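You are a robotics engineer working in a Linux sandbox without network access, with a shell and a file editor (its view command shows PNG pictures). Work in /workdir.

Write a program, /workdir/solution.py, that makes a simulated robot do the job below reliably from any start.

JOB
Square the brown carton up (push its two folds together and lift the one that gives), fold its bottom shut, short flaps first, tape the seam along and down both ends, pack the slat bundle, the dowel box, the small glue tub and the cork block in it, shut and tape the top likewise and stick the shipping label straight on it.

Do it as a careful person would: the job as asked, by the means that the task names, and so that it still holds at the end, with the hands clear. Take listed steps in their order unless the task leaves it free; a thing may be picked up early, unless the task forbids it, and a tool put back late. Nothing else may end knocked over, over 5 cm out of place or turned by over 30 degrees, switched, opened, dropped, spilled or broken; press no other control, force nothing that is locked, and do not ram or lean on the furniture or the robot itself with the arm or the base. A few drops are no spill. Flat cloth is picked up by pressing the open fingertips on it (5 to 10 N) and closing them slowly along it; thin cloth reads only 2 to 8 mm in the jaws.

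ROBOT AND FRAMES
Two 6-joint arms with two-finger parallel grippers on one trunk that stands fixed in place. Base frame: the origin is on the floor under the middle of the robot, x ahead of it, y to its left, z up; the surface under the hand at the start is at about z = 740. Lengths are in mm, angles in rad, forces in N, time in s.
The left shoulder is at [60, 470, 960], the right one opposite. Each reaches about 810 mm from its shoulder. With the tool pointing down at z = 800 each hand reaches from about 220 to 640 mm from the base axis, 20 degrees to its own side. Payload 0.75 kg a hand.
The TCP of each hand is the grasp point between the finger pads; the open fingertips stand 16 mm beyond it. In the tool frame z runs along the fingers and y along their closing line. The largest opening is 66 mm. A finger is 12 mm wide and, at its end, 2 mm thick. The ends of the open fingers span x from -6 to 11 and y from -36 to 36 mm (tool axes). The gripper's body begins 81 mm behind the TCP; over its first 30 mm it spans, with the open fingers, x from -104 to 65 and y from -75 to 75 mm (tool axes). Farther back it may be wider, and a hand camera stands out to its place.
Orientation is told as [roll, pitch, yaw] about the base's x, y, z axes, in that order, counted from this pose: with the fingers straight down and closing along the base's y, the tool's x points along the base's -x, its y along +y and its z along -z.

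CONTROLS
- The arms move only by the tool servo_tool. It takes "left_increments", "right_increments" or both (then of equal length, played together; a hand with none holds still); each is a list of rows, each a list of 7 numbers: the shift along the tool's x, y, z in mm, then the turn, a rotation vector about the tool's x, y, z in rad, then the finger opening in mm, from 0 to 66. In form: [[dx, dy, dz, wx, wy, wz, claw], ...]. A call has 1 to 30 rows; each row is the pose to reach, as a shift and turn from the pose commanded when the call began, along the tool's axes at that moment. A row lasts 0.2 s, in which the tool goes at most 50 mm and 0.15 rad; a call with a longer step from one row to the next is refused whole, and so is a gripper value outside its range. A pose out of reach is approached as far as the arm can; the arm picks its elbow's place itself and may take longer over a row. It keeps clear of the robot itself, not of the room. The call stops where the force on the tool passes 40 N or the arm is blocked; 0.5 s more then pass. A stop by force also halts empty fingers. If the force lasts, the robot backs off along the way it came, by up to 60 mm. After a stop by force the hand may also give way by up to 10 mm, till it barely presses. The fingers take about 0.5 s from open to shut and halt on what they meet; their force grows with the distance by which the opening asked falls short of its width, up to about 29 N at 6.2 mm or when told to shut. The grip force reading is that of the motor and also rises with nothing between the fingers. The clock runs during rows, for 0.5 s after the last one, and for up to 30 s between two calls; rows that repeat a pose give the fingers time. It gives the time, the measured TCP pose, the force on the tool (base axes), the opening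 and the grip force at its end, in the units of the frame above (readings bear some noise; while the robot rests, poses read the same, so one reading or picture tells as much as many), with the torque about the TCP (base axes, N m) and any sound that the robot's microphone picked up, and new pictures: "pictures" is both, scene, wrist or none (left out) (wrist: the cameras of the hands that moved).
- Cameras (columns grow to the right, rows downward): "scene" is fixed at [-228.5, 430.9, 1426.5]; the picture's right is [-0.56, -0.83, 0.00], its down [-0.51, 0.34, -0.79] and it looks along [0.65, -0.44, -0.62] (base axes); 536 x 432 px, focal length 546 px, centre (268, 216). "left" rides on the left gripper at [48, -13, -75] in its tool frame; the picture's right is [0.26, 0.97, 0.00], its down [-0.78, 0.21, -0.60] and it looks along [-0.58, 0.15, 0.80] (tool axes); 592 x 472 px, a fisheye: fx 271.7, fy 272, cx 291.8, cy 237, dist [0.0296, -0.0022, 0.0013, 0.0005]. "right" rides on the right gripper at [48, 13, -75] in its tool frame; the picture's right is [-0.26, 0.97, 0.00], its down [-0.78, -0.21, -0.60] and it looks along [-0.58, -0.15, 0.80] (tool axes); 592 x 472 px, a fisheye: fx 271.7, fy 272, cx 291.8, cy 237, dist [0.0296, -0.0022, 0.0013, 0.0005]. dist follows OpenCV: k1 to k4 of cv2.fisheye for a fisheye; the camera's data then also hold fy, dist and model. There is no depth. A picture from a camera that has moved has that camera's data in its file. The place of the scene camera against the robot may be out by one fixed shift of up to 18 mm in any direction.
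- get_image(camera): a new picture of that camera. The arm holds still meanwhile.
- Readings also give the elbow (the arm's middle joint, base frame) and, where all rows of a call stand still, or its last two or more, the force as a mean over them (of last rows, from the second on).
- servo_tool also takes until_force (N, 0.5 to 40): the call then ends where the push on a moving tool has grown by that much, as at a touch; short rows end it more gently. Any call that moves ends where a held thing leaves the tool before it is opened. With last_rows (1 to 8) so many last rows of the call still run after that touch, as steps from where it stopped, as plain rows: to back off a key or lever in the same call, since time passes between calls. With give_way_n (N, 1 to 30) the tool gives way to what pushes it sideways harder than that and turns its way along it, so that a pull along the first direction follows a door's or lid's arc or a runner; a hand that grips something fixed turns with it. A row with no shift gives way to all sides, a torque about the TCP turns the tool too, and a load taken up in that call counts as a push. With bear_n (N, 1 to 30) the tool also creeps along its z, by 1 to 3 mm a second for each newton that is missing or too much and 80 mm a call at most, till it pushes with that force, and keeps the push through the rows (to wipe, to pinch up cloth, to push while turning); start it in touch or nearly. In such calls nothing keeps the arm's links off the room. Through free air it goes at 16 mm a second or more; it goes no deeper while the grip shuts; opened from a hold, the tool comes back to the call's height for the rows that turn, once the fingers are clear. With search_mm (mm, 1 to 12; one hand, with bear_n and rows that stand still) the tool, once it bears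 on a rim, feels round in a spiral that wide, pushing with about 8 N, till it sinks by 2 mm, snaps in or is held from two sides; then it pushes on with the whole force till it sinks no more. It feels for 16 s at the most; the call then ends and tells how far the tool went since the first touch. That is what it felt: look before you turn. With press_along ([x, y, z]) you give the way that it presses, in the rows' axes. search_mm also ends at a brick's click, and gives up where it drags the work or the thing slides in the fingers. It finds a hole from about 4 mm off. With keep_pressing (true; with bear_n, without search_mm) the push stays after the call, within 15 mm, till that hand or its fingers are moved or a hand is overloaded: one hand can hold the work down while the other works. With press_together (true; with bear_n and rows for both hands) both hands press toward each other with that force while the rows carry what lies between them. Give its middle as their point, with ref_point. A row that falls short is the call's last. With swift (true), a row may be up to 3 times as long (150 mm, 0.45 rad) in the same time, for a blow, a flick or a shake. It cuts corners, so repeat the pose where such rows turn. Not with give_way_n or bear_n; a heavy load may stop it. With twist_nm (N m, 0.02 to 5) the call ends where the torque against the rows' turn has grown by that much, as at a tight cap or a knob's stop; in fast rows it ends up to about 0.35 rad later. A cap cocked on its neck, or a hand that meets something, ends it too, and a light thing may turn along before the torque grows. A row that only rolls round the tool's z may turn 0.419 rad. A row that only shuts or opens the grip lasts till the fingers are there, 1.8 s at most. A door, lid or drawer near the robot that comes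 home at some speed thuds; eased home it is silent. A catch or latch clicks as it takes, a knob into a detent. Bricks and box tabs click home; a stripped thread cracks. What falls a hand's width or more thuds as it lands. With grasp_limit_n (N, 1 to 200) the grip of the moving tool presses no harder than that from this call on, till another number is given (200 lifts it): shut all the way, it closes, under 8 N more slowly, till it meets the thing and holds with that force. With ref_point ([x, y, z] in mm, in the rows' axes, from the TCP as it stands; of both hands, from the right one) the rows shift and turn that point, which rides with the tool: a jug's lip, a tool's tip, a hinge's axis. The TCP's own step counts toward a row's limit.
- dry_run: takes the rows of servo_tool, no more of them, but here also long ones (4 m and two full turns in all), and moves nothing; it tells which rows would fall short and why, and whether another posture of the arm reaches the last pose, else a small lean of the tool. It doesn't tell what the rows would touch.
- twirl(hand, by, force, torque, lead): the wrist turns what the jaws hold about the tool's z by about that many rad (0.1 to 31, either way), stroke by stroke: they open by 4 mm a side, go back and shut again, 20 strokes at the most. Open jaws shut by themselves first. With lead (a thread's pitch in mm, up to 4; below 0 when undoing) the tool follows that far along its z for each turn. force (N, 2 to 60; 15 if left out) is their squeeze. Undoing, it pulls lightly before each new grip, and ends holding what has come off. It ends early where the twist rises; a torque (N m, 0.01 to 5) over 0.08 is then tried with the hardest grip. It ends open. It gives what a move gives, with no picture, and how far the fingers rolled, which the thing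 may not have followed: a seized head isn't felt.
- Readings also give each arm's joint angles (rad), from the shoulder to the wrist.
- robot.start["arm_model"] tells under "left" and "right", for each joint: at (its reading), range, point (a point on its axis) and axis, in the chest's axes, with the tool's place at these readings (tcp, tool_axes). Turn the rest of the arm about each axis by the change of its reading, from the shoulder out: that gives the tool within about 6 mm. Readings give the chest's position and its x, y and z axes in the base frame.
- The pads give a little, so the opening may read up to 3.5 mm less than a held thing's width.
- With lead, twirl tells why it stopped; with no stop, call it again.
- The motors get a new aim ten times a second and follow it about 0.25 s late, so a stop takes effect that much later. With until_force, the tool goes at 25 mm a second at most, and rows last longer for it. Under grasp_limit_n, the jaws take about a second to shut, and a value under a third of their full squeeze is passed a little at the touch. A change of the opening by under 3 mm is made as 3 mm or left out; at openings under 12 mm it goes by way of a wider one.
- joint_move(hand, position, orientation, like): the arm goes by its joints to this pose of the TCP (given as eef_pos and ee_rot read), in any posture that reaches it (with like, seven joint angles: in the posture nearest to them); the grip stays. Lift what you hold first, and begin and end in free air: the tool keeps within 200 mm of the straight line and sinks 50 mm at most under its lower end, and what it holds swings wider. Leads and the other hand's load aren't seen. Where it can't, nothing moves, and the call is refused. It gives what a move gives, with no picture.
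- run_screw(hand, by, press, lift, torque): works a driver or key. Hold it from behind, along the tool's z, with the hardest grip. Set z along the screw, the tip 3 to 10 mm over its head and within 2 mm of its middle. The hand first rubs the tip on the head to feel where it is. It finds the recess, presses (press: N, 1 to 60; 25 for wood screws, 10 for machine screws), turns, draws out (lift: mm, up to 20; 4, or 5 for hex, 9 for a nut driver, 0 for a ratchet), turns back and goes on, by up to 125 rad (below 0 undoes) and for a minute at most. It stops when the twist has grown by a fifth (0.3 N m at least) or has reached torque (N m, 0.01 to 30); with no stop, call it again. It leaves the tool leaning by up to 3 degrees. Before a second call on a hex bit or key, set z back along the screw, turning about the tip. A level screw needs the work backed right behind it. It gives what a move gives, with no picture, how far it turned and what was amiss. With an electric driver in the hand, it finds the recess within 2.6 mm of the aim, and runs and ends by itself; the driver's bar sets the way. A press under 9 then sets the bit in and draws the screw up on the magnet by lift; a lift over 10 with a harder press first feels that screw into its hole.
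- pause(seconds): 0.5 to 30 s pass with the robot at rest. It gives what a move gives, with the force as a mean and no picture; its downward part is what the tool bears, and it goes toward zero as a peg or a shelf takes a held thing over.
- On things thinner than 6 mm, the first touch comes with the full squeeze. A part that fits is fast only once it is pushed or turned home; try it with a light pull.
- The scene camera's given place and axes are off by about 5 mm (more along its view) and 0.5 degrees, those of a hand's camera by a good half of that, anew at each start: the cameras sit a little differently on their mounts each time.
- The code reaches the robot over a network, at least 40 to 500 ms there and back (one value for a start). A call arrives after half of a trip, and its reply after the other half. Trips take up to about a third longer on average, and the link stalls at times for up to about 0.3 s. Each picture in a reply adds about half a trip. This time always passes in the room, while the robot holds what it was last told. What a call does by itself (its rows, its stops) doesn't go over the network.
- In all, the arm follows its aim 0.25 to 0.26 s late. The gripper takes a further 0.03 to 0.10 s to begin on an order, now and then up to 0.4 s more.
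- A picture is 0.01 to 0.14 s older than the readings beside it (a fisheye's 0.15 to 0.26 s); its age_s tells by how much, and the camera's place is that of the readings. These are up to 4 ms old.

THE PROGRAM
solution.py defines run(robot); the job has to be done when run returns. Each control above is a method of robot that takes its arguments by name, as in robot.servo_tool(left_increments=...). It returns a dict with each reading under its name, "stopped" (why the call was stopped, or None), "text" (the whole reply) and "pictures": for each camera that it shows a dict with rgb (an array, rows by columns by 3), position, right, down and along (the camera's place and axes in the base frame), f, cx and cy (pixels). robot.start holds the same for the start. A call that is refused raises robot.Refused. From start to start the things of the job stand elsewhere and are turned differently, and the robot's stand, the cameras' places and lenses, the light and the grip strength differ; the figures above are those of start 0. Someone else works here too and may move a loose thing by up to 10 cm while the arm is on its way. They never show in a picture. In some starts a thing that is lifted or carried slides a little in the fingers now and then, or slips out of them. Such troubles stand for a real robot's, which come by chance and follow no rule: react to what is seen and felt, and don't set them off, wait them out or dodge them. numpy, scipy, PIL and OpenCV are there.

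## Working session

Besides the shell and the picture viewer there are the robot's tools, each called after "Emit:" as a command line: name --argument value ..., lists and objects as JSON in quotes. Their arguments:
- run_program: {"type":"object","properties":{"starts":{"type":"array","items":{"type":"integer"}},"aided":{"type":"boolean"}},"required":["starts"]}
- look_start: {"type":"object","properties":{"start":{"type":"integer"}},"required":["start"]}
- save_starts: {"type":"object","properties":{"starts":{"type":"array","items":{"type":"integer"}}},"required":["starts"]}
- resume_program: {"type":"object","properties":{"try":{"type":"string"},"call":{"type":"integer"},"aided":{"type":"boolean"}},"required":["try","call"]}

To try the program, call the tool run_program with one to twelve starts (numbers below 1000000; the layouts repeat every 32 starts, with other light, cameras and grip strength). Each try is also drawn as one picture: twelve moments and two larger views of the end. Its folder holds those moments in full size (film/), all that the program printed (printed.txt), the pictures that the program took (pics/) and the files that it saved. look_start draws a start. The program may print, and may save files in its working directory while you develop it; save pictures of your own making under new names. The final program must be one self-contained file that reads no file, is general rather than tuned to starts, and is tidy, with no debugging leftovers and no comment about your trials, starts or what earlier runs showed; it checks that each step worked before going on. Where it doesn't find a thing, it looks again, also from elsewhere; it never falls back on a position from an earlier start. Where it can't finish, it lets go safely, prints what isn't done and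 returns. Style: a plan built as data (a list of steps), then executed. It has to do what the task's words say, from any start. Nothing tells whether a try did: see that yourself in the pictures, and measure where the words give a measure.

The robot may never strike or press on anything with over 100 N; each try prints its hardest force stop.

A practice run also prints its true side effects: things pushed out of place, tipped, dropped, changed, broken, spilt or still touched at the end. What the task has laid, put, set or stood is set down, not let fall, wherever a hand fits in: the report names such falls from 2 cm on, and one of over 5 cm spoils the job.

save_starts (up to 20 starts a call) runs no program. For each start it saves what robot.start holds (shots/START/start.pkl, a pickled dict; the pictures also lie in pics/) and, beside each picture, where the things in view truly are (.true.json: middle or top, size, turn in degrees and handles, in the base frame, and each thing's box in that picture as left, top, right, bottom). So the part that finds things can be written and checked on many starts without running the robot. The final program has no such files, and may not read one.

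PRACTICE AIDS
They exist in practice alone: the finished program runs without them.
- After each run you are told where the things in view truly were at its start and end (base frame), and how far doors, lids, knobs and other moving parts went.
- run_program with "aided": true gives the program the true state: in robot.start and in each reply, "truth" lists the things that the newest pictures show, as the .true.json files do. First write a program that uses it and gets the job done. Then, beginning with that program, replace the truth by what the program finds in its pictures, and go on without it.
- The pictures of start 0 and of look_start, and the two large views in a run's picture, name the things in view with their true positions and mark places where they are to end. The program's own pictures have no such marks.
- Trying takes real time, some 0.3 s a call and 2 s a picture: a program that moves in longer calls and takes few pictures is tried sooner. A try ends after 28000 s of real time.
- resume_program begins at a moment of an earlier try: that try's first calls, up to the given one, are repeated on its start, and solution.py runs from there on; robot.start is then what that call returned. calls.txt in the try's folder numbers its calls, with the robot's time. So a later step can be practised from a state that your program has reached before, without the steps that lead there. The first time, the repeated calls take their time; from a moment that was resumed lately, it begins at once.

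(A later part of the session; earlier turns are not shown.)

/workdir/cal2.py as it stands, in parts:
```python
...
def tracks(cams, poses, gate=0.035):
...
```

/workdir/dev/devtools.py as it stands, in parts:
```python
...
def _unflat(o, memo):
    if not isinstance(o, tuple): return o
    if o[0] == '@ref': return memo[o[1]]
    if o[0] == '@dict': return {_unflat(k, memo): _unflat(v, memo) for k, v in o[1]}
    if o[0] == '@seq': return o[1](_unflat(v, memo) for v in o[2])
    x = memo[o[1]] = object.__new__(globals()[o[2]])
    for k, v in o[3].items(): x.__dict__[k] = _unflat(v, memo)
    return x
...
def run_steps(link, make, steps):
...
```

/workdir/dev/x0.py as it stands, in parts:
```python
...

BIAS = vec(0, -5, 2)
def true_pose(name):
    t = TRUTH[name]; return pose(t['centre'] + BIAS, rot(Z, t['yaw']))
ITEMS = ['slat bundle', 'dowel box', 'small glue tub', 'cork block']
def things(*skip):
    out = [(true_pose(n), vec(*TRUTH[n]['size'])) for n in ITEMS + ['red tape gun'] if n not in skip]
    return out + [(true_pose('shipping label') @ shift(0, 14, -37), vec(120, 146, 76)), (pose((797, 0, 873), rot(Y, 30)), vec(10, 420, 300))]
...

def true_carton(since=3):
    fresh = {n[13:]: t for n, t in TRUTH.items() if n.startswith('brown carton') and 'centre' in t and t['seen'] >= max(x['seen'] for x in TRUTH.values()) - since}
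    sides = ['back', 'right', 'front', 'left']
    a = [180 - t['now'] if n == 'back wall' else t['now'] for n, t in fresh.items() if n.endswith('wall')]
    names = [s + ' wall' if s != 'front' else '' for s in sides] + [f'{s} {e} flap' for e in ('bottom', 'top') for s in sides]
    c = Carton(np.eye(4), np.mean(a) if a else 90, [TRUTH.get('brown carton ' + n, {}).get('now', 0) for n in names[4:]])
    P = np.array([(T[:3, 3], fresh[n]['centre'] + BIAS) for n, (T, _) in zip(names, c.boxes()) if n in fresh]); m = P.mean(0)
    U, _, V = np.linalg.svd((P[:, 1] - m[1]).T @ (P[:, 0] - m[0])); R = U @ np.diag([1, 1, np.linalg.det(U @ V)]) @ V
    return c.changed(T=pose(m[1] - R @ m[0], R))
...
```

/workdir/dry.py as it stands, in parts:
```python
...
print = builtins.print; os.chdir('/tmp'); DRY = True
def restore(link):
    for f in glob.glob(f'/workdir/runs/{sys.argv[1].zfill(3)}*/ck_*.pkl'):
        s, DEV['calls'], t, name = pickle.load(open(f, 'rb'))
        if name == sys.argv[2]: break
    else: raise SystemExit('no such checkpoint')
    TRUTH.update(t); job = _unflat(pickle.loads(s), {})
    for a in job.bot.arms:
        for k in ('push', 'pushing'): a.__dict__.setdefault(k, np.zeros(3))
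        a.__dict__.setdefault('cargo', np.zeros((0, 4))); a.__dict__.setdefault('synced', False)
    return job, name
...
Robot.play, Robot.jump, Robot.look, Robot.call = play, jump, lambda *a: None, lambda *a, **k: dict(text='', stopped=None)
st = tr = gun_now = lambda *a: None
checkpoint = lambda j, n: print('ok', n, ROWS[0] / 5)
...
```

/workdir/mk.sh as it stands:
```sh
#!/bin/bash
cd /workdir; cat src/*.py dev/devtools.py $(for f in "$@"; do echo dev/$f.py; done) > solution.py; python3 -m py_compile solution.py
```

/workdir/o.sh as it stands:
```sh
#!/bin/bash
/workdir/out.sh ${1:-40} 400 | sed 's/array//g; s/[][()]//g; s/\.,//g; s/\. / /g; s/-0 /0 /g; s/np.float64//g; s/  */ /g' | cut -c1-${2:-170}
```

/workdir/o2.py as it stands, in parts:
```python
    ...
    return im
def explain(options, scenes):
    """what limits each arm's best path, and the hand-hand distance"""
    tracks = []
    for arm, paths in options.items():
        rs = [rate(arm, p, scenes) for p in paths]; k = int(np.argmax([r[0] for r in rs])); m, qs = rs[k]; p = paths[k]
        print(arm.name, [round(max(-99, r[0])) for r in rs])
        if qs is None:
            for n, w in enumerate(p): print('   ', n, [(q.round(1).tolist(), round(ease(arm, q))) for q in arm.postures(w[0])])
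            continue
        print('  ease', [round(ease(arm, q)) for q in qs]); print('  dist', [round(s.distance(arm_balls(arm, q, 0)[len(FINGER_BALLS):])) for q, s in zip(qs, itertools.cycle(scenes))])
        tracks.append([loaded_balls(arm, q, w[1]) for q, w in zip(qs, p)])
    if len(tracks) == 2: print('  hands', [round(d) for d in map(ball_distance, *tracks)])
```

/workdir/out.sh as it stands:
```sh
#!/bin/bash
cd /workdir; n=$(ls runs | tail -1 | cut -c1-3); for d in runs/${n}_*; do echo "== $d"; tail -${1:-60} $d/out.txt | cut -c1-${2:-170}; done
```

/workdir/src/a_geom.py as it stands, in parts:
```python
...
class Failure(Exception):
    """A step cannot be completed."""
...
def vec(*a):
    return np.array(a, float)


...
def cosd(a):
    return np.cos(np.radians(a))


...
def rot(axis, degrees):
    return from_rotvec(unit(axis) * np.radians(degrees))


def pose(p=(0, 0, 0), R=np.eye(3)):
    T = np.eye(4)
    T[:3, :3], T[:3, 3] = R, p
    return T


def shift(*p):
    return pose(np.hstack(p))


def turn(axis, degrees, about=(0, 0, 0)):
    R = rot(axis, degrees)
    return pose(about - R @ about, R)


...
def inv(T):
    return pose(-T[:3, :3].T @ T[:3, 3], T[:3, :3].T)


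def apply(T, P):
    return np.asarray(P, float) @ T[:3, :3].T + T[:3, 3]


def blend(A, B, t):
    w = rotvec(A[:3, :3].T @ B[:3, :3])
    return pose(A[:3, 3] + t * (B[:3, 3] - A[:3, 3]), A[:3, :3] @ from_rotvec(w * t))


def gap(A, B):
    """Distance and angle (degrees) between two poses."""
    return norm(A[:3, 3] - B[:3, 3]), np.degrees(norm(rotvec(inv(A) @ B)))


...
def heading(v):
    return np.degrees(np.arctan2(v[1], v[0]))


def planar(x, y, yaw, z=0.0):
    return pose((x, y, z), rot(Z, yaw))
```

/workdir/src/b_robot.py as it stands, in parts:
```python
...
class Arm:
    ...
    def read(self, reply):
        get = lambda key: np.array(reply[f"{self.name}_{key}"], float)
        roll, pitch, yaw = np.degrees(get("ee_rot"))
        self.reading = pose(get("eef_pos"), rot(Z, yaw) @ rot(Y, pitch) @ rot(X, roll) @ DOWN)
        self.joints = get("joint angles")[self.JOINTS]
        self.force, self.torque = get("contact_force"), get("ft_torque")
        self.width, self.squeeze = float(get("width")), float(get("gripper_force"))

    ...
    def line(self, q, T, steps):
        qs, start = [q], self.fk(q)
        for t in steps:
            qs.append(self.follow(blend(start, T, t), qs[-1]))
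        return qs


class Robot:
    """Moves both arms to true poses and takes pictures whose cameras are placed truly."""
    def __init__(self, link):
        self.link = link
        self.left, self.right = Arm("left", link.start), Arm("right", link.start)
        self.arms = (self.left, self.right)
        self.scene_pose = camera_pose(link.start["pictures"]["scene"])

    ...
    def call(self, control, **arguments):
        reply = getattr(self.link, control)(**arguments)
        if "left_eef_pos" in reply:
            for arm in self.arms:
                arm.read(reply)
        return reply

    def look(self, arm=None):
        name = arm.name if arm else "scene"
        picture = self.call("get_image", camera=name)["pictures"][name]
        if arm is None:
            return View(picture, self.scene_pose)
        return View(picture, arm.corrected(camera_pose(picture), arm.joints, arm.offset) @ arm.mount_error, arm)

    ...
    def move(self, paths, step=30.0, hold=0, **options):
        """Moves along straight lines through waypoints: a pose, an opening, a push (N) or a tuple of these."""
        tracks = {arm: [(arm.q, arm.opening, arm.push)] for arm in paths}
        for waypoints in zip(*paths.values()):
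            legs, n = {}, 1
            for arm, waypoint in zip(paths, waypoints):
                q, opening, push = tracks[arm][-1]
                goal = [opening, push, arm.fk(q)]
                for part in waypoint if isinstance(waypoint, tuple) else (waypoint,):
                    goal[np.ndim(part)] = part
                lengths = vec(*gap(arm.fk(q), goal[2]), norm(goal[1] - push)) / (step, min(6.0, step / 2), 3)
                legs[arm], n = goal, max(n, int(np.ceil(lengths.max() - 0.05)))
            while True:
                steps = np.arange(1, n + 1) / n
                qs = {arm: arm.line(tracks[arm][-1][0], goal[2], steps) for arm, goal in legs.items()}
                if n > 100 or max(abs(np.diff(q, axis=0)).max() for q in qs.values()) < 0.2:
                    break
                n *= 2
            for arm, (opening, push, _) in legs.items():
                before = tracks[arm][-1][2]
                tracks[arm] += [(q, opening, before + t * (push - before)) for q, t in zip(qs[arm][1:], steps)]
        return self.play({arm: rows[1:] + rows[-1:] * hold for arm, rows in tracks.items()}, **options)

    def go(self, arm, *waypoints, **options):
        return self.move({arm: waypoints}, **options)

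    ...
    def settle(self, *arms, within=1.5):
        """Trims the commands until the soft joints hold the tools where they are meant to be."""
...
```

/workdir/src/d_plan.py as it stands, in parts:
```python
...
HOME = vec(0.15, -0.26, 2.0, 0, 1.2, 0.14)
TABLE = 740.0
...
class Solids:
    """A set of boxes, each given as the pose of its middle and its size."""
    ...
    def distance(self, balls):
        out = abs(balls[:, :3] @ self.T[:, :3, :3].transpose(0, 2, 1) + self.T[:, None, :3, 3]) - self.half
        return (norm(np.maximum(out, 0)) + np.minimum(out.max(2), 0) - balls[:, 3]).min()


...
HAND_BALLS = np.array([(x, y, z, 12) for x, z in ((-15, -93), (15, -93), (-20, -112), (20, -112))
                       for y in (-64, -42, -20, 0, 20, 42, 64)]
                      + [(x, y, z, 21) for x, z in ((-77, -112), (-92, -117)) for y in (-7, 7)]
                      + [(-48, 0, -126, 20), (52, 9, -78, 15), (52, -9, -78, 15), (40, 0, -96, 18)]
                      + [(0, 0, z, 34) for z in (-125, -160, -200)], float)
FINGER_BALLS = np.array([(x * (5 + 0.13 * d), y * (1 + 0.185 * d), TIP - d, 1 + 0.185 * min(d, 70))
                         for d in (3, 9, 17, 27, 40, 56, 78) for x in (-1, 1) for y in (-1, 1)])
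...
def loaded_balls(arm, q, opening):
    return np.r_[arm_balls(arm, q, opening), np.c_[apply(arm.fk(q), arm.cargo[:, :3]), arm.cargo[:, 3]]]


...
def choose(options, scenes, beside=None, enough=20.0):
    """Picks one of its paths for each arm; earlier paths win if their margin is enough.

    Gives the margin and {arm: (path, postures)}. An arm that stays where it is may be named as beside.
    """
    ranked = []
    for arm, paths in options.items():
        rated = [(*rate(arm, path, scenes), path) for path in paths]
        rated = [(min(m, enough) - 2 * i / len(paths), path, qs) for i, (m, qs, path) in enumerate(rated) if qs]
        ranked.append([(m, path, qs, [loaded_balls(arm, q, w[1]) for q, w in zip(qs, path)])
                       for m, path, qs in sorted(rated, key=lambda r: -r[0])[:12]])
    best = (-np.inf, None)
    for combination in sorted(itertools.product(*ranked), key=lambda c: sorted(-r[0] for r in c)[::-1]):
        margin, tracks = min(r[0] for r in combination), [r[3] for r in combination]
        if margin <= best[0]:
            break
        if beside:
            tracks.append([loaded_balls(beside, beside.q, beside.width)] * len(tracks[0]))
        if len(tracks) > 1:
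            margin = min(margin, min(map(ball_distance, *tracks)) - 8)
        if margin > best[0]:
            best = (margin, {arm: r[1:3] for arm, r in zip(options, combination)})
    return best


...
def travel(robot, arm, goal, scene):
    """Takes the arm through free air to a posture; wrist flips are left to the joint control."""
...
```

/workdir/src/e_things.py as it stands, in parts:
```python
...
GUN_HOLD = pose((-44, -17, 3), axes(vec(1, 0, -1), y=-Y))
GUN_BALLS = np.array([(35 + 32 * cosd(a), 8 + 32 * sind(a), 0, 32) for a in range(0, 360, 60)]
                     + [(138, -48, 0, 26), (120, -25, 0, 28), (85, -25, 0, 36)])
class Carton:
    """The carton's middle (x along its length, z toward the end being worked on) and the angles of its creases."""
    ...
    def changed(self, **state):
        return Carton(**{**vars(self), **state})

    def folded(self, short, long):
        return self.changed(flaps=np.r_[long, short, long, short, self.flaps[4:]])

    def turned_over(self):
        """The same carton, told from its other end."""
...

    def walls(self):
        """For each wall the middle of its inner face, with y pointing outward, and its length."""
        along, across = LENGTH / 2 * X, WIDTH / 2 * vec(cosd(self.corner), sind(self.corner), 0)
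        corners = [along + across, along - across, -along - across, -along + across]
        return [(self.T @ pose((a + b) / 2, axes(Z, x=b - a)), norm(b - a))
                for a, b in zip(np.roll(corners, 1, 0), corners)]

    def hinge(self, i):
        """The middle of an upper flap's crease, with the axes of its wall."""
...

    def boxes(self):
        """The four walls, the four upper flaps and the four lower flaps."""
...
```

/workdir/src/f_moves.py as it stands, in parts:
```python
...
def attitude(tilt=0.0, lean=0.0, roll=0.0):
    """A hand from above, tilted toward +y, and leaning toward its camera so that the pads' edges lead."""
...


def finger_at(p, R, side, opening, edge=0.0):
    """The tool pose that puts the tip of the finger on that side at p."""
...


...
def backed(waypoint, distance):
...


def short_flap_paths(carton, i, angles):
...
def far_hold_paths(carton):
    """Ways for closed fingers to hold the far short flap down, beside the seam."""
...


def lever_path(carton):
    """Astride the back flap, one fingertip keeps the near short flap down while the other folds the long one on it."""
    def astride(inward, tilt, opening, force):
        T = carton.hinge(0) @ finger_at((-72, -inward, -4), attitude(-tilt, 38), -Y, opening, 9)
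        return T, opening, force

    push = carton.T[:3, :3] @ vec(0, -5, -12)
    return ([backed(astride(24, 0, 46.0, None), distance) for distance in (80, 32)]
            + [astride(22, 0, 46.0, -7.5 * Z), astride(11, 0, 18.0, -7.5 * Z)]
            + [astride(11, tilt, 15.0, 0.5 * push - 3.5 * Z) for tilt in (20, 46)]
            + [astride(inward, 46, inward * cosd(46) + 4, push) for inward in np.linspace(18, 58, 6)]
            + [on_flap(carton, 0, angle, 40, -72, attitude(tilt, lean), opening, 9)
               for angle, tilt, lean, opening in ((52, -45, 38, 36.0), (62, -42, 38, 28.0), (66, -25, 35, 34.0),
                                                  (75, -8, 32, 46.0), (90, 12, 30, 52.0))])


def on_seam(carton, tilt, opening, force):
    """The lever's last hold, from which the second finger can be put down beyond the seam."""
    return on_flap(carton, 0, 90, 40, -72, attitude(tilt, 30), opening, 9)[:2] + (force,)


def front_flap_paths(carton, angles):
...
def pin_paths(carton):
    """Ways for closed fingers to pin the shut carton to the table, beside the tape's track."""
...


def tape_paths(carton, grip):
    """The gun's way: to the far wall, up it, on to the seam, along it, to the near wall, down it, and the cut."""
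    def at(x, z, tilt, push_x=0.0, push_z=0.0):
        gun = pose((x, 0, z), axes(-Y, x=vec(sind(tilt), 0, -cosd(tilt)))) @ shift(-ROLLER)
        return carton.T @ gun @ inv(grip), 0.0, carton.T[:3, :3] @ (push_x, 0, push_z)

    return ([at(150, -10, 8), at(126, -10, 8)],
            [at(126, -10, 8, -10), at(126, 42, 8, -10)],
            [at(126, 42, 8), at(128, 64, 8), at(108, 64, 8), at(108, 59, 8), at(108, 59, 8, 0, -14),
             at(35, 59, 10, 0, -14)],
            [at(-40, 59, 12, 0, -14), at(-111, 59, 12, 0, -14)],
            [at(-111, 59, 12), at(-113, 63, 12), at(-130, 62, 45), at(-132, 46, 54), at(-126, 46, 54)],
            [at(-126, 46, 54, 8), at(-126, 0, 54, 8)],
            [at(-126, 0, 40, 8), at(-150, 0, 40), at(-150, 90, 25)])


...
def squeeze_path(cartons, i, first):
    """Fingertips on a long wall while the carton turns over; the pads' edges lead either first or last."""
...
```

```bash
cd /workdir && python3 - <<'EOF'
import re
def sub(f,a,b):
    s=open(f).read(); assert a in s,(f,a); open(f,'w').write(s.replace(a,b))
sub('src/a_geom.py','''def planar(x, y, yaw, z=0.0):
    return pose((x, y, z), rot(Z, yaw))
''','''def planar(x, y, yaw, z=0.0):
    return pose((x, y, z), rot(Z, yaw))


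def padded(lists):
    """The lists, brought to one length by repeating their last entries."""
    lists = list(map(list, lists))
    return [entries + entries[-1:] * (max(map(len, lists)) - len(entries)) for entries in lists]
''')
sub('src/b_robot.py','for waypoints in zip(*paths.values()):','for waypoints in zip(*padded(paths.values())):')
sub('src/b_robot.py','''        reply = getattr(self.link, control)(**arguments)
''','''        reply = getattr(self.link, control)(**arguments)
        self.heard += "".join(line for line in reply["text"].splitlines() if line.startswith("heard"))
''')
sub('src/b_robot.py','''        self.link = link
''','''        self.link, self.heard = link, ""
''')
sub('src/d_plan.py','''            tracks.append([loaded_balls(beside, beside.q, beside.width)] * len(tracks[0]))''','''            tracks.append([loaded_balls(beside, beside.q, beside.width)])''')
sub('src/d_plan.py','min(map(ball_distance, *tracks))','min(map(ball_distance, *padded(tracks)))')
sub('src/e_things.py','''    def folded(self, short, long):
        return self.changed(flaps=np.r_[long, short, long, short, self.flaps[4:]])
''','''    def folded(self, short, back=0, front=0):
        return self.changed(flaps=np.r_[back, short, front, short, self.flaps[4:]])
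''')
EOF
cat > src/h_job.py <<'EOF'


# ---------------------------------------------------------------- steps

WORK_PLACE = planar(398, -65, -33)
PACK_PLACE = planar(410, 30, -8)


def reach(job, options, cartons=(), without=None):
    """Chooses a path for each arm and takes the hands to their first waypoints."""
    robot = job.robot
    idle = [arm for arm in robot.arms if arm not in options]
    margin, picks = choose(options, [job.scene(carton, without) for carton in cartons or [job.carton]], *idle)
    print("  pick", round(margin, 1), picks and {a.name: ([i for i, p in enumerate(options[a]) if p is v[0]], v[1][0]) for a, v in picks.items()})  #dev
    if margin < -2:
        explain(options, [job.scene(carton, without) for carton in cartons or [job.carton]])  #dev
        raise Failure("the hands cannot get there")
    for arm, (path, postures) in picks.items():
        if arm.opening != path[0][1]:
            robot.go(arm, path[0][1])
        travel(robot, arm, postures[0], job.scene(job.carton))
    robot.settle(*picks, within=3)
    return {arm: path for arm, (path, _) in picks.items()}


def park(job, *arms):
    for arm in arms:
        travel(job.robot, arm, HOME, job.scene(job.carton))


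def part(paths, first, last=None):
    return {arm: path[first:last] for arm, path in paths.items()}


def withdraw(robot, *arms, distance=60):
    robot.move({arm: [0 * Z, arm.aim @ shift(0, 0, -distance)] for arm in arms}, step=15)


def fold_short_flaps(job):
    robot, carton = job.robot, job.carton.changed(corner=90)
    angles = np.linspace(0, 104, 9)
    options = {robot.left: short_flap_paths(carton, 3, angles), robot.right: short_flap_paths(carton, 1, angles)}
    paths = reach(job, options, [carton.folded(angle) for angle in (0, 0, *angles)])
    robot.move(paths, step=7)
    job.observe()  #dev
    robot.call("pause", seconds=20)
    robot.move({arm: [(path[6][0], 0 * Z), backed(path[6], 40)] for arm, path in paths.items()}, step=10)
    job.observe(carton.folded(60))


def fold_long_flaps(job):
    robot, carton = job.robot, job.carton
    left, right = robot.arms
    paths = reach(job, {left: [lever_path(carton)], right: far_hold_paths(carton)}, [carton.folded(90, 45, -12)])
    robot.go(right, *paths[right], step=8)
    for k, w in enumerate(paths[left]): robot.go(left, w, step=6, hold=2); rel(job, k, left)  #dev
    withdraw(robot, right, distance=90)
    job.carton = carton = job.observe(carton.folded(90, 90)).folded(90, 90)
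    angles = np.linspace(0, 90, 10)
    paths = reach(job, {right: front_flap_paths(carton, angles)}, [carton.folded(90, 90, a) for a in (0, 0, *angles)])
    robot.go(left, on_seam(carton, 12, 0.0, -12 * Z), step=8)
    robot.move(paths, step=7, hold=2)
    rel(job, 'front', left, right)  #dev
    robot.go(left, *(on_seam(carton, 10, opening, -12 * Z) for opening in np.linspace(8, 62, 7)),
             on_seam(carton, 0, 62.0, -20 * Z), step=6, hold=2)
    robot.go(right, 0 * Z, shift(0, 0, 20) @ right.aim, step=8)
    withdraw(robot, right)
    job.observe(carton.folded(90, 90, 90))


def take_gun(job):
    robot, right = job.robot, job.robot.right
    job.gun_place = job.locate("gun")
    holds = [job.gun_place @ turn(Z, yaw, GUN_HOLD[:3, 3]) @ GUN_HOLD for yaw in (0, 4, -4, 8, -8)]
    options = [[(shift(0, 0, height) @ hold, 40.0) for height in (70, 30, 0)] for hold in holds]
    path = reach(job, {right: options}, without="gun")[right]
    for waypoint in path[1:]:
        robot.go(right, waypoint, step=12, hold=2)
        robot.settle(right)
    robot.go(right, 0.0, hold=4)
    job.hold(right, "gun", inv(GUN_HOLD), 0.42, GUN_BALLS)
    robot.go(right, path[1][0], shift(0, 0, 130) @ path[2][0], step=10)


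def tape_seam(job):
    robot, carton = job.robot, job.carton
    left, right = robot.arms
    legs = tape_paths(carton, inv(GUN_HOLD) @ turn(Y, 1.8, GUN_HOLD[:3, 3]))
    reach(job, {right: [sum(legs, [])[:10]]})
    for n, leg in enumerate(legs):
        if n == 3:
            withdraw(robot, left)
            robot.move(reach(job, {left: pin_paths(carton)}), step=8)
        robot.heard = ""
        robot.go(right, *leg, step=6, hold=2)
        rel(job, n, right)  #dev


def return_gun(job):
    robot = job.robot
    left, right = robot.arms
    withdraw(robot, left)
    park(job, left)
    holds = [job.gun_place @ turn(Z, yaw, GUN_HOLD[:3, 3]) @ GUN_HOLD for yaw in (0, 4, -4, 8, -8)]
    options = [[(shift(0, 0, height) @ hold, 0.0) for height in (100, 25, 0)] for hold in holds]
    path = reach(job, {right: options})[right]
    robot.go(right, path[1], hold=2)
    robot.settle(right)
    robot.go(right, path[2], step=5, hold=2)
    job.let_go(right, 45.0)
    robot.go(right, path[0][0])
    job.locate("gun")
    park(job, right)


def turn_over(job):
    robot, carton = job.robot, job.observe()
    air = planar(430, -10, -12, TABLE + 215)
    goal = shift(0, 0, TABLE + 49) @ PACK_PLACE @ turn(Y, 180)
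    ways = []
    for sense, first in itertools.product((1, -1), robot.arms):
        poses = [carton.T, carton.T, blend(shift(0, 0, 60) @ carton.T, air, 0.4),
                 *(air @ turn(Y, sense * angle, -30 * Z) for angle in range(0, 181, 30)), shift(0, 0, 70) @ goal, goal, goal]
        cartons = [carton.changed(T=T) for T in poses]
        options = {arm: [squeeze_path(cartons, 1 - arm.side, arm is first)] for arm in robot.arms}
        ways.append((choose(options, list(map(job.scene, cartons)))[0], options, cartons))
    _, options, cartons = max(ways, key=lambda way: way[0])
    paths = reach(job, options, cartons)
    robot.move({arm: [path[1][0], *np.linspace(0 * Z, path[1][2], 10)] for arm, path in paths.items()}, step=6, hold=2)
    for a, b in ((2, 4), (4, 7), (7, 10), (10, 11)): robot.move(part(paths, a, b), step=12, hold=2); rel(job, b, *robot.arms)  #dev
    robot.move(part(paths, -2, -1), step=8, hold=2)
    rel(job, 'down', *robot.arms)  #dev
    robot.move({arm: [0 * Z, path[-1]] for arm, path in paths.items()}, step=8)
    job.observe(cartons[-1].turned_over().turned_round())
EOF
python3 - <<'EOF'
def sub(f,a,b):
    s=open(f).read(); assert a in s,(f,a); open(f,'w').write(s.replace(a,b))
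sub('/workdir/src/e_things.py','''    def walls(self):''','''    def turned_round(self):
        """The same carton, told with its x axis the other way."""
        return Carton(self.T @ turn(Z, 180), self.corner, self.flaps[[2, 3, 0, 1, 6, 7, 4, 5]])

    def walls(self):''')
s=open('/workdir/dev/devtools.py').read().replace('job.bot','job.robot')
s=s.replace("job = _unflat(pickle.loads(s), {}); job.robot.link = link","job = upgrade(_unflat(pickle.loads(s), {})); job.robot.link = link")
open('/workdir/dev/devtools.py','w').write(s)
s=open('/workdir/dry.py').read().replace('job.bot','job.robot').replace("job = _unflat(pickle.loads(s), {})","job = upgrade(_unflat(pickle.loads(s), {}))").replace("st = tr =","st = rel = tr =")
open('/workdir/dry.py','w').write(s)
x0=open('/workdir/dev/x0.py').read(); o2=open('/workdir/o2.py').read()
open('/workdir/dev/stubs.py','w').write('''
BIAS = vec(0, -5, 2)
NAMES = dict(slat='slat bundle', dowel='dowel box', tub='small glue tub', cork='cork block', gun='red tape gun', label='shipping label')
def true_pose(name):
    t = TRUTH[NAMES.get(name, name)]; return pose(t['centre'] + BIAS, rot(Z, t['yaw']))
'''+o2[o2.index('def explain'):]+x0[x0.index('def true_carton'):x0.index('def see')]+'''
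def nearest_telling(c, like):
    return min((c, c.turned_round(), c.turned_over(), c.turned_over().turned_round()), key=lambda k: gap(k.T, like.T)[1])
def tell(c): return f"{c.T[:3, 3].round(0)} yaw {heading(c.T[:3, 0]):.1f} z {c.T[:3, 2].round(2)} corner {c.corner:.1f} {c.flaps.round(0)}"
def rel(job, tag, *arms):
    R = job.carton.T[:3, :3]
    for a in arms: job.robot.look(a)
    c = nearest_telling(true_carton(len(arms) - 1), job.carton)
    print(tag, f"#{DEV['calls']}", *[f"{((a.now - a.aim)[:3, 3] @ R).round()} F{(a.force @ R).round()} w{a.width:.0f}" for a in arms], '|', tell(c))
def upgrade(job):
    if hasattr(job, 'bot'): job.robot = job.__dict__.pop('bot')
    job.robot.__dict__.setdefault('heard', '')
    if not hasattr(job, 'things'):
        job.things = {k: (true_pose(k), vec(*TRUTH[n]['size'])) for k, n in NAMES.items() if k != 'label'}; job.held = {}
        job.things.update(feeder=(true_pose('label') @ shift(0, 14, -37), vec(120, 146, 76)), card=(pose((797, 0, 873), rot(Y, 30)), vec(10, 420, 300)))
    return job
class Job:
    def __init__(s, link): s.robot = Robot(link)
    def scene(s, carton, without=None): return Solids(carton.boxes() + [b for n, b in s.things.items() if n != without])
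    def observe(s, expected=None):
        s.carton = expected or s.carton
        if 'DRY' in globals(): return s.carton
        for a in (None, *s.robot.arms): s.robot.look(a)
        s.carton = nearest_telling(true_carton(2), s.carton); print('  C', f"#{DEV['calls']}", tell(s.carton))
        return s.carton
    def locate(s, name):
        s.robot.look(s.robot.right if name in ('gun', 'label') else s.robot.left); t = TRUTH[NAMES[name]]; print('  L', name, t['seen'] == DEV['calls'], t['centre'], t['yaw'], t['tilt'])
        s.things[name] = (true_pose(name), vec(*t['size'])); return true_pose(name)
    def hold(s, arm, name, grip, kg, balls):
        s.held[arm] = (name, grip, s.things.pop(name)[1]); arm.load, arm.cargo = (kg, grip[:3, 3]), np.c_[apply(grip, balls[:, :3]), balls[:, 3]]
    def let_go(s, arm, opening):
        name, grip, size = s.held.pop(arm); s.things[name] = (arm.aim @ grip, size); arm.load, arm.cargo = (0, 0 * Z), np.zeros((0, 4))
        s.robot.go(arm, arm.aim, opening, hold=3)
''')
EOF
cat > dev/y1.py <<'EOF'
def run(link): run_steps(link, Job, 'stand fold_short_flaps fold_long_flaps')
EOF
cd /workdir; sed -i 's/ fold_long_flaps/ fold_long_flaps take_gun tape_seam return_gun turn_over/' dev/y1.py; ./mk.sh stubs y1 && python3 dry.py 42 stand
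```

```text
  pick 7.8 {'left': ([0], array([ 1.07,  0.29,  1.39, -0.12,  1.09,  1.89])), 'right': ([3], array([ 0.49,  0.49,  1.12,  0.48,  1.34, -0.43]))}
ok fold_short_flaps 22.2
  pick 1.6 {'left': ([0], array([ 0.91,  0.11,  1.82, -0.15,  0.55,  0.23])), 'right': ([1], array([ 0.71,  0.46,  1.07,  0.1 ,  1.47, -2.19]))}
  pick 10.1 {'right': ([0], array([ 1.  ,  0.13,  1.6 , -0.09,  1.04, -1.33]))}
ok fold_long_flaps 88.2
  L gun False [462.0, -291.0, 769.0] 10.0 0
  pick 16.2 {'right': ([4], array([ 0.58,  0.18,  2.43, -2.  ,  0.41, -0.71]))}
ok take_gun 102.0
  pick 20.0 {'right': ([0], array([ 0.56,  0.2 ,  1.56,  0.09,  0.62, -0.33]))}
  pick 19.5 {'left': ([1], array([ 0.66,  0.81,  0.84,  0.77,  1.36, -1.46]))}
FAILURE tape_seam the right hand cannot reach [ 224.  128. 1050.] [ 1.6   1.05  0.24 -1.11  1.64  0.21]
```

```bash
cd /workdir; sed -i 's/at(-150, 0, 40), at(-150, 90, 25)\]/at(-150, 0, 40), at(-145, 85, 36), at(60, 120, 10)]/' src/f_moves.py; ./mk.sh stubs y1 && python3 dry.py 42 stand | tail -8; echo "def run(link): run_steps(link, Job, 'stand fold_short_flaps fold_long_flaps')" > dev/y1.py;  ./mk.sh stubs y1
```

```text
  pick 10.1 {'right': ([0], array([ 1.  ,  0.13,  1.6 , -0.09,  1.04, -1.33]))}
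ok fold_long_flaps 88.2
  L gun False [462.0, -291.0, 769.0] 10.0 0
  pick 16.2 {'right': ([4], array([ 0.58,  0.18,  2.43, -2.  ,  0.41, -0.71]))}
ok take_gun 102.0
  pick 20.0 {'right': ([0], array([ 0.56,  0.2 ,  1.56,  0.09,  0.62, -0.33]))}
  pick 19.5 {'left': ([1], array([ 0.66,  0.81,  0.84,  0.77,  1.36, -1.46]))}
FAILURE tape_seam the right hand cannot reach [ 224.  128. 1050.] [ 1.6   1.05  0.24 -1.11  1.64  0.21]
```

Emit:
resume_program --try "042_start15" --call 96 --aided true

```text
start 15: the program ran to its end; ended at 198 s after 15 calls; force stops 0; side effects: none; picture: runs/059_start15/film.png
truly, at the start (base frame, mm): brown carton middle [433.0, 75.0, 742.0], turned -90.0 degrees; slat bundle middle [451.0, 364.0, 755.0], turned -178.0 degrees; brown carton inside top [393.0, 75.0, 818.0], turned -90.0 degrees; dowel box middle [431.0, 476.0, 757.0], turned 71.0 degrees; small glue tub middle [609.0, 54.0, 757.0], turned 3.0 degrees; cork block middle [610.0, 206.0, 754.0], turned 98.0 degrees; shipping label middle [493.0, -445.0, 815.0], turned -90.0 degrees; brown carton back bottom flap middle [349.0, -75.0, 751.0], turned to 0.0 degrees (shut 90.0, open 0.0); brown carton back wall middle [433.0, -75.0, 751.0], turned to 178.0 degrees (shut 90.0, open 0.0); brown carton left wall middle [433.0, 110.0, 748.0], turned to 2.0 degrees (shut 90.0, open 0.0); brown carton left top flap middle [513.0, 110.0, 748.0], turned to 0.0 degrees (shut 90.0, open 0.0); brown carton left bottom flap middle [353.0, 110.0, 748.0], turned to 0.0 degrees (shut 90.0, open 0.0); brown carton front bottom flap middle [349.0, 75.0, 742.0], turned to 0.0 degrees (shut 90.0, open 0.0); brown carton back top flap middle [517.0, -75.0, 751.0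], turned to 0.0 degrees (shut 90.0, open 0.0); brown carton front top flap middle [517.0, 75.0, 742.0], turned to 0.0 degrees (shut 90.0, open 0.0); red tape gun middle [462.0, -291.0, 769.0], turned 10.0 degrees
truly, at the end (base frame, mm): brown carton middle [352.0, -101.0, 861.0], turned -47.0 degrees; slat bundle middle [451.0, 364.0, 755.0], turned -178.0 degrees; brown carton inside top [408.0, -48.0, 901.0], turned -47.0 degrees; dowel box middle [431.0, 476.0, 757.0], turned 71.0 degrees; small glue tub middle [609.0, 54.0, 757.0], turned 3.0 degrees; cork block middle [610.0, 206.0, 754.0], turned 98.0 degrees; shipping label middle [493.0, -445.0, 815.0], turned -90.0 degrees; brown carton left bottom flap middle [355.0, 6.0, 922.0], turned to 61.2 degrees (shut 90.0, open 0.0); brown carton right bottom flap middle [464.0, -107.0, 920.0], turned to 63.1 degrees (shut 90.0, open 0.0); brown carton back bottom flap middle [469.0, 0.0, 945.0], turned to -1.5 degrees (shut 90.0, open 0.0); brown carton front bottom flap middle [351.0, -102.0, 945.0], turned to -1.5 degrees (shut 90.0, open 0.0); brown carton left wall middle [333.0, 31.0, 861.0], turned to 87.4 degrees (shut 90.0, open 0.0); brown carton right wall middle [486.0, -132.0, 861.0], turned to 87.4 degrees (shut 90.0, open 0.0); brown carton back wall middle [468.0, -1.0, 861.0], turned to 92.6 degrees (shut 90.0, open 0.0); brown carton left top flap middle [333.0, 31.0, 782.0], turned to 0.0 degrees (shut 90.0, open 0.0); brown carton right top flap middle [486.0, -132.0, 782.0], turned to -0.0 degrees (shut 90.0, open 0.0)
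truly, parts that move: brown carton back bottom flap turns from 90 (shut) to 0 (open) degrees: 0 at the start, -1.6 to 0.7 on the way, -1.5 at the end; brown carton back wall turns from 90 (shut) to 0 (open) degrees: 178 at the start, 45 to 178 on the way, 92.6 at the end; brown carton left wall turns from 90 (shut) to 0 (open) degrees: 2 at the start, 2 to 135 on the way, 87.4 at the end; brown carton left top flap turns from 90 (shut) to 0 (open) degrees: 0 at the start, 0 to 0 on the way, 0 at the end; brown carton left bottom flap turns from 90 (shut) to 0 (open) degrees: 0 at the start, 0 to 102.8 on the way, 61.2 at the end; brown carton front bottom flap turns from 90 (shut) to 0 (open) degrees: 0 at the start, -1.5 to 0.3 on the way, -1.5 at the end; brown carton back top flap turns from 90 (shut) to 0 (open) degrees: 0 at the start, 0 to 0.4 on the way, 0.4 at the end; brown carton front top flap turns from 90 (shut) to 0 (open) degrees: 0 at the start, 0 to 0.4 on the way, 0.4 at the end
```

```bash
cd /workdir; ./o.sh 40 190
```

```text
== runs/059_start15
restored 042_start15/ck_152.7_376.pkl stand 0.2
 pick 7.8 {'left': 0, 1.07, 0.29, 1.39, -0.12, 1.09, 1.89, 'right': 3, 0.49, 0.49, 1.12, 0.48, 1.34, -0.43}
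 C #106 410 -55 863 yaw -47.0 z 0 0 1 corner 87.4 -2 102 -2 102 0 0 0 0.
 C #111 410 -56 863 yaw -46.8 z 0 0 1 corner 87.4 -2 63 -2 61 0 0 0 0.
CK fold_short_flaps call 111 t=198
 pick -5.4 {'left': 0, 0.89, 0.14, 1.79, -0.09, 0.55, 0.14, 'right': 0, 0.71, 0.4 , 1.18, 0.11, 1.36, -1.59}
left -5
 ease 25, 21, 18, 18, 28, 47, 48, 49, 49, 50, 51, 52, 51, 49, 42, 36, 32
 dist 110, 63, 33, 33, 23, 15, 10, 6, 3, 0, -4, -6, -6, -6, 3, 28, 36
right 7, 7, -4, 7
 ease 47, 56, 58, 59, 60
 dist 103, 42, 25, 16, 6
 hands 128, 103, 83, 80, 60
FAILURE fold_long_flaps the hands cannot get there
```

```bash
cd /workdir; cat > /tmp/t.py <<'EOF'
from o2 import *
c=Carton(planar(398,-65,-33,862),90).folded(90,45,-2)
def astride(x,inward,tilt,lean,opening): return c.hinge(0) @ finger_at((x, -inward, -4), attitude(-tilt, lean), -Y, opening, 9)
names='bw rw fw lw back far front near'.split()
for x,inward,tilt,lean in [(-72,58,46,38),(-72,58,46,45),(-80,58,46,45),(-80,58,46,50),(-72,50,46,45),(-72,42,46,45),(-72,42,40,38)]:
    op=inward*cosd(tilt)+4; T=astride(x,inward,tilt,lean,op)
    B=np.r_[FINGER_BALLS + np.outer(np.sign(FINGER_BALLS[:, 1]), (0, op / 2, 0, 0)), HAND_BALLS]; W=np.c_[apply(T,B[:,:3]),B[:,3]]
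    o=[]
    for n,b in list(zip(names,c.boxes()))[6:]:
        d=[Solids([b]).distance(w[None]) for w in W]; k=len(FINGER_BALLS)
        i=np.argmin(d[:k]); j=k+np.argmin(d[k:]); o.append((n,round(d[i]),B[i,:3].round().tolist(),round(d[j]),B[j,:3].tolist(),apply(inv(c.T),W[j,:3]).round().tolist()))
    print(x,inward,tilt,lean,o)
EOF
./py /tmp/t.py
```

```text
-72 58 46 38 [('front', 15, [-15.0, -38.0, -62.0], 2, [-15.0, -64.0, -93.0], [-120.0, -83.0, 81.0]), ('near', -2, [5.0, -24.0, 13.0], 28, [-15.0, -64.0, -93.0], [-120.0, -83.0, 81.0])]
-72 58 46 45 [('front', 18, [-15.0, -38.0, -62.0], 13, [-15.0, -64.0, -93.0], [-132.0, -78.0, 77.0]), ('near', -2, [5.0, -24.0, 13.0], 27, [-15.0, -64.0, -93.0], [-132.0, -78.0, 77.0])]
-80 58 46 45 [('front', 20, [-15.0, -38.0, -62.0], 16, [-77.0, -7.0, -112.0], [-110.0, -80.0, 158.0]), ('near', -2, [5.0, -24.0, 13.0], 32, [-15.0, -64.0, -93.0], [-140.0, -78.0, 77.0])]
-80 58 46 50 [('front', 25, [-15.0, -38.0, -62.0], 17, [-77.0, -7.0, -112.0], [-123.0, -77.0, 155.0]), ('near', -2, [5.0, -24.0, 13.0], 35, [-15.0, -64.0, -93.0], [-148.0, -74.0, 73.0])]
-72 50 46 45 [('front', 26, [-15.0, -35.0, -62.0], 13, [-15.0, -64.0, -93.0], [-132.0, -72.0, 75.0]), ('near', -2, [5.0, -21.0, 13.0], 25, [-15.0, -64.0, -93.0], [-132.0, -72.0, 75.0])]
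-72 42 46 45 [('front', 34, [-15.0, -32.0, -62.0], 14, [-77.0, -7.0, -112.0], [-102.0, -67.0, 154.0]), ('near', -2, [5.0, -18.0, 13.0], 23, [-15.0, -64.0, -93.0], [-132.0, -66.0, 73.0])]
-72 42 40 38 [('front', 36, [-15.0, -34.0, -62.0], 5, [-15.0, -64.0, -93.0], [-120.0, -65.0, 89.0]), ('near', -1, [5.0, -20.0, 13.0], 33, [15.0, -64.0, -93.0], [-144.0, -53.0, 75.0])]
```

```bash
cd /workdir; cat > sub.py <<'EOF'
def sub(f,a,b,n=None):
    f='/workdir/'+f; s=open(f).read(); assert a in s,(f,a); open(f,'w').write(s.replace(a,b))
def cut(f,a,b,new):
    """replace from the start of a up to (not including) b; b None = end of file"""
    f='/workdir/'+f; s=open(f).read(); i=s.index(a); j=s.index(b,i+1) if b else len(s); open(f,'w').write(s[:i]+new+s[j:])
EOF
python3 - <<'EOF'
from sub import *
f='src/f_moves.py'
sub(f,'(-72, -inward, -4), attitude(-tilt, 38)','(-80, -inward, -4), attitude(-tilt, 38 + tilt / 6)')
sub(f,'angle, 40, -72,','angle, 40, -80,'); sub(f,'90, 40, -72,','90, 40, -80,')
sub(f,'(52, -45, 38, 36.0), (62, -42, 38, 28.0), (66, -25, 35, 34.0)','(52, -45, 45, 36.0), (62, -42, 44, 28.0), (66, -25, 42, 34.0)')
sub(f,'(75, -8, 32, 46.0)','(75, -8, 36, 46.0)')
EOF
./mk.sh stubs y1; python3 dry.py 59 fold_short_flaps
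```

```text
  pick 7.2 {'left': ([0], array([ 0.9 ,  0.11,  1.83, -0.09,  0.55,  0.14])), 'right': ([0], array([ 0.71,  0.4 ,  1.18,  0.11,  1.36, -1.59]))}
  pick 11.1 {'right': ([0], array([ 1.01,  0.13,  1.59, -0.11,  1.05, -1.27]))}
ok fold_long_flaps 65.0
```

Emit:
resume_program --try "059_start15" --call 111 --aided true

```text
start 15: the program ran to its end; ended at 259 s after 50 calls; force stops 1, the hardest at 43 N; side effects: pk carton back is still touched; pk carton back bottom is still touched; pk carton left bottom is still touched; picture: runs/060_start15/film.png
truly, at the start (base frame, mm): brown carton middle [433.0, 75.0, 742.0], turned -90.0 degrees; slat bundle middle [451.0, 364.0, 755.0], turned -178.0 degrees; brown carton inside top [393.0, 75.0, 818.0], turned -90.0 degrees; dowel box middle [431.0, 476.0, 757.0], turned 71.0 degrees; small glue tub middle [609.0, 54.0, 757.0], turned 3.0 degrees; cork block middle [610.0, 206.0, 754.0], turned 98.0 degrees; shipping label middle [493.0, -445.0, 815.0], turned -90.0 degrees; brown carton back bottom flap middle [349.0, -75.0, 751.0], turned to 0.0 degrees (shut 90.0, open 0.0); brown carton back wall middle [433.0, -75.0, 751.0], turned to 178.0 degrees (shut 90.0, open 0.0); brown carton left wall middle [433.0, 110.0, 748.0], turned to 2.0 degrees (shut 90.0, open 0.0); brown carton left top flap middle [513.0, 110.0, 748.0], turned to 0.0 degrees (shut 90.0, open 0.0); brown carton left bottom flap middle [353.0, 110.0, 748.0], turned to 0.0 degrees (shut 90.0, open 0.0); brown carton front bottom flap middle [349.0, 75.0, 742.0], turned to 0.0 degrees (shut 90.0, open 0.0); brown carton back top flap middle [517.0, -75.0, 751.0], turned to 0.0 degrees (shut 90.0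, open 0.0); brown carton front top flap middle [517.0, 75.0, 742.0], turned to 0.0 degrees (shut 90.0, open 0.0); red tape gun middle [462.0, -291.0, 769.0], turned 10.0 degrees
truly, at the end (base frame, mm): brown carton middle [325.0, -149.0, 862.0], turned -37.0 degrees; slat bundle middle [451.0, 364.0, 755.0], turned -178.0 degrees; brown carton inside top [371.0, -88.0, 901.0], turned -37.0 degrees; dowel box middle [431.0, 476.0, 757.0], turned 71.0 degrees; small glue tub middle [609.0, 54.0, 757.0], turned 3.0 degrees; cork block middle [610.0, 206.0, 754.0], turned 98.0 degrees; shipping label middle [493.0, -445.0, 815.0], turned -90.0 degrees; brown carton left bottom flap middle [311.0, -45.0, 919.0], turned to 65.9 degrees (shut 90.0, open 0.0); brown carton front bottom flap middle [324.0, -149.0, 946.0], turned to -0.1 degrees (shut 90.0, open 0.0); brown carton back bottom flap middle [427.0, -25.0, 945.0], turned to -10.6 degrees (shut 90.0, open 0.0); brown carton back wall middle [423.0, -31.0, 862.0], turned to 92.8 degrees (shut 90.0, open 0.0); brown carton left wall middle [284.0, -22.0, 862.0], turned to 87.1 degrees (shut 90.0, open 0.0); brown carton right bottom flap middle [437.0, -136.0, 921.0], turned to 63.0 degrees (shut 90.0, open 0.0); brown carton back top flap middle [422.0, -32.0, 778.0], turned to 1.3 degrees (shut 90.0, open 0.0); brown carton left top flap middle [285.0, -23.0, 782.0], turned to 0.0 degrees (shut 90.0, open 0.0); brown carton right wall middle [463.0, -157.0, 862.0], turned to 87.1 degrees (shut 90.0, open 0.0)
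truly, parts that move: brown carton back bottom flap turns from 90 (shut) to 0 (open) degrees: 0 at the start, -10.8 to 33 on the way, -10.6 at the end; brown carton back wall turns from 90 (shut) to 0 (open) degrees: 178 at the start, 90.5 to 178 on the way, 92.8 at the end; brown carton left wall turns from 90 (shut) to 0 (open) degrees: 2 at the start, 2 to 89.5 on the way, 87.1 at the end; brown carton left top flap turns from 90 (shut) to 0 (open) degrees: 0 at the start, 0 to 0 on the way, 0 at the end; brown carton left bottom flap turns from 90 (shut) to 0 (open) degrees: 0 at the start, 0 to 102.8 on the way, 65.9 at the end; brown carton front bottom flap turns from 90 (shut) to 0 (open) degrees: 0 at the start, -1.5 to 11.7 on the way, -0.1 at the end; brown carton back top flap turns from 90 (shut) to 0 (open) degrees: 0 at the start, -6.9 to 1.3 on the way, 1.3 at the end; brown carton front top flap turns from 90 (shut) to 0 (open) degrees: 0 at the start, -1.1 to 1.8 on the way, -1.1 at the end
```

```bash
cd /workdir; ./o.sh 40 150
```

```text
== runs/060_start15
restored 059_start15/ck_197.6_465.pkl fold_short_flaps 0.3
 pick 7.2 {'left': 0, 0.9 , 0.11, 1.83, -0.09, 0.55, 0.14, 'right': 0, 0.71, 0.4 , 1.18, 0.11, 1.36, -1.59}
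0 #119 0 1 2 F 6 -1 -1 w46 | 410 -56 863 yaw -46.7 z 0 0 1 corner 87.4 -2 89 -1 61 0 0 0 0.
1 #121 1 -1 3 F-7 0 0 w46 | 410 -56 863 yaw -46.7 z 0 0 1 corner 87.4 -2 89 -1 61 0 0 0 0.
2 #123 -2 -2 1 F-10 0 5 w46 | 410 -55 863 yaw -46.8 z 0 0 1 corner 87.4 -2 89 -1 91 0 0 0 0.
3 #125 -1 3 1 F-8 2 3 w19 | 413 -53 863 yaw -48.9 z 0 0 1 corner 89.5 -1 89 -2 93 0 0 0 0.
4 #127 0 2 0 F1 4 6 w15 | 407 -57 863 yaw -46.3 z 0 0 1 corner 87.4 9 89 2 96 0 0 0 0.
5 #129 0 4 1 F0 4 7 w15 | 405 -59 863 yaw -45.7 z 0 0 1 corner 87.4 32 89 3 95 0 0 0 0.
6 #131 -1 7 0 F-4 8 7 w15 | 403 -60 863 yaw -45.3 z 0 0 1 corner 87.4 33 89 4 95 0 0 0 0.
7 #133 -1 7 0 F-8 9 8 w21 | 400 -63 863 yaw -44.1 z 0 0 1 corner 87.4 29 89 5 96 0 0 0 0.
8 #135 -2 9 -1 F-9 11 7 w26 | 397 -66 863 yaw -43.2 z 0 0 1 corner 87.4 26 90 6 96 0 0 0 0.
9 #137 -1 12 -1 F-9 10 9 w32 | 395 -69 863 yaw -42.6 z 0 0 1 corner 87.4 21 90 8 95 0 0 0 0.
10 #139 -1 15 -1 F-7 10 6 w38 | 392 -72 863 yaw -42.2 z 0 0 1 corner 87.4 16 90 9 96 0 0 0 0.
11 #141 -2 18 -1 F-10 12 8 w43 | 390 -76 862 yaw -41.2 z -0.01 -0.01 1 corner 87.4 14 90 10 96 0 0 0 0.
12 #143 -2 8 -5 F-8 8 2 w35 | 387 -80 863 yaw -39.4 z 0 -0.01 1 corner 87.4 17 90 11 95 0 0 0 0.
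13 #145 -3 0 -4 F-6 6 3 w27 | 384 -83 863 yaw -37.7 z -0.01 -0.01 1 corner 87.4 19 90 12 92 0 0 0 0.
14 #147 -1 -13 -6 F3 1 1 w34 | 384 -83 863 yaw -37.7 z 0 -0.01 1 corner 87.4 17 89 11 93 0 0 0 0.
15 #149 -3 -6 -9 F-1 1 -1 w46 | 386 -81 863 yaw -37.7 z 0 0 1 corner 87.4 14 88 9 93 0 0 0 0.
16 #151 -4 1 -8 F-5 0 0 w52 | 387 -78 863 yaw -37.7 z 0 0 1 corner 88.1 14 87 6 82 0 0 0 0.
 C #155 388 -77 863 yaw -37.7 z 0 0 1 corner 88.2 14 85 1 79 0 0 2 0.
 pick 18.6 {'right': 4, 0.77, 0.02, 1.78, 0.44, 1.03, -1.82}
 ! 161 stopped in row 30 right hand: the force on the tool passed its limit at 43 N the readings are from after the stop; the commanded pose is now th
FAILURE fold_long_flaps stopped in row 30 right hand: the force on the tool passed its limit at 43 N the readings are from after the stop; the command
```

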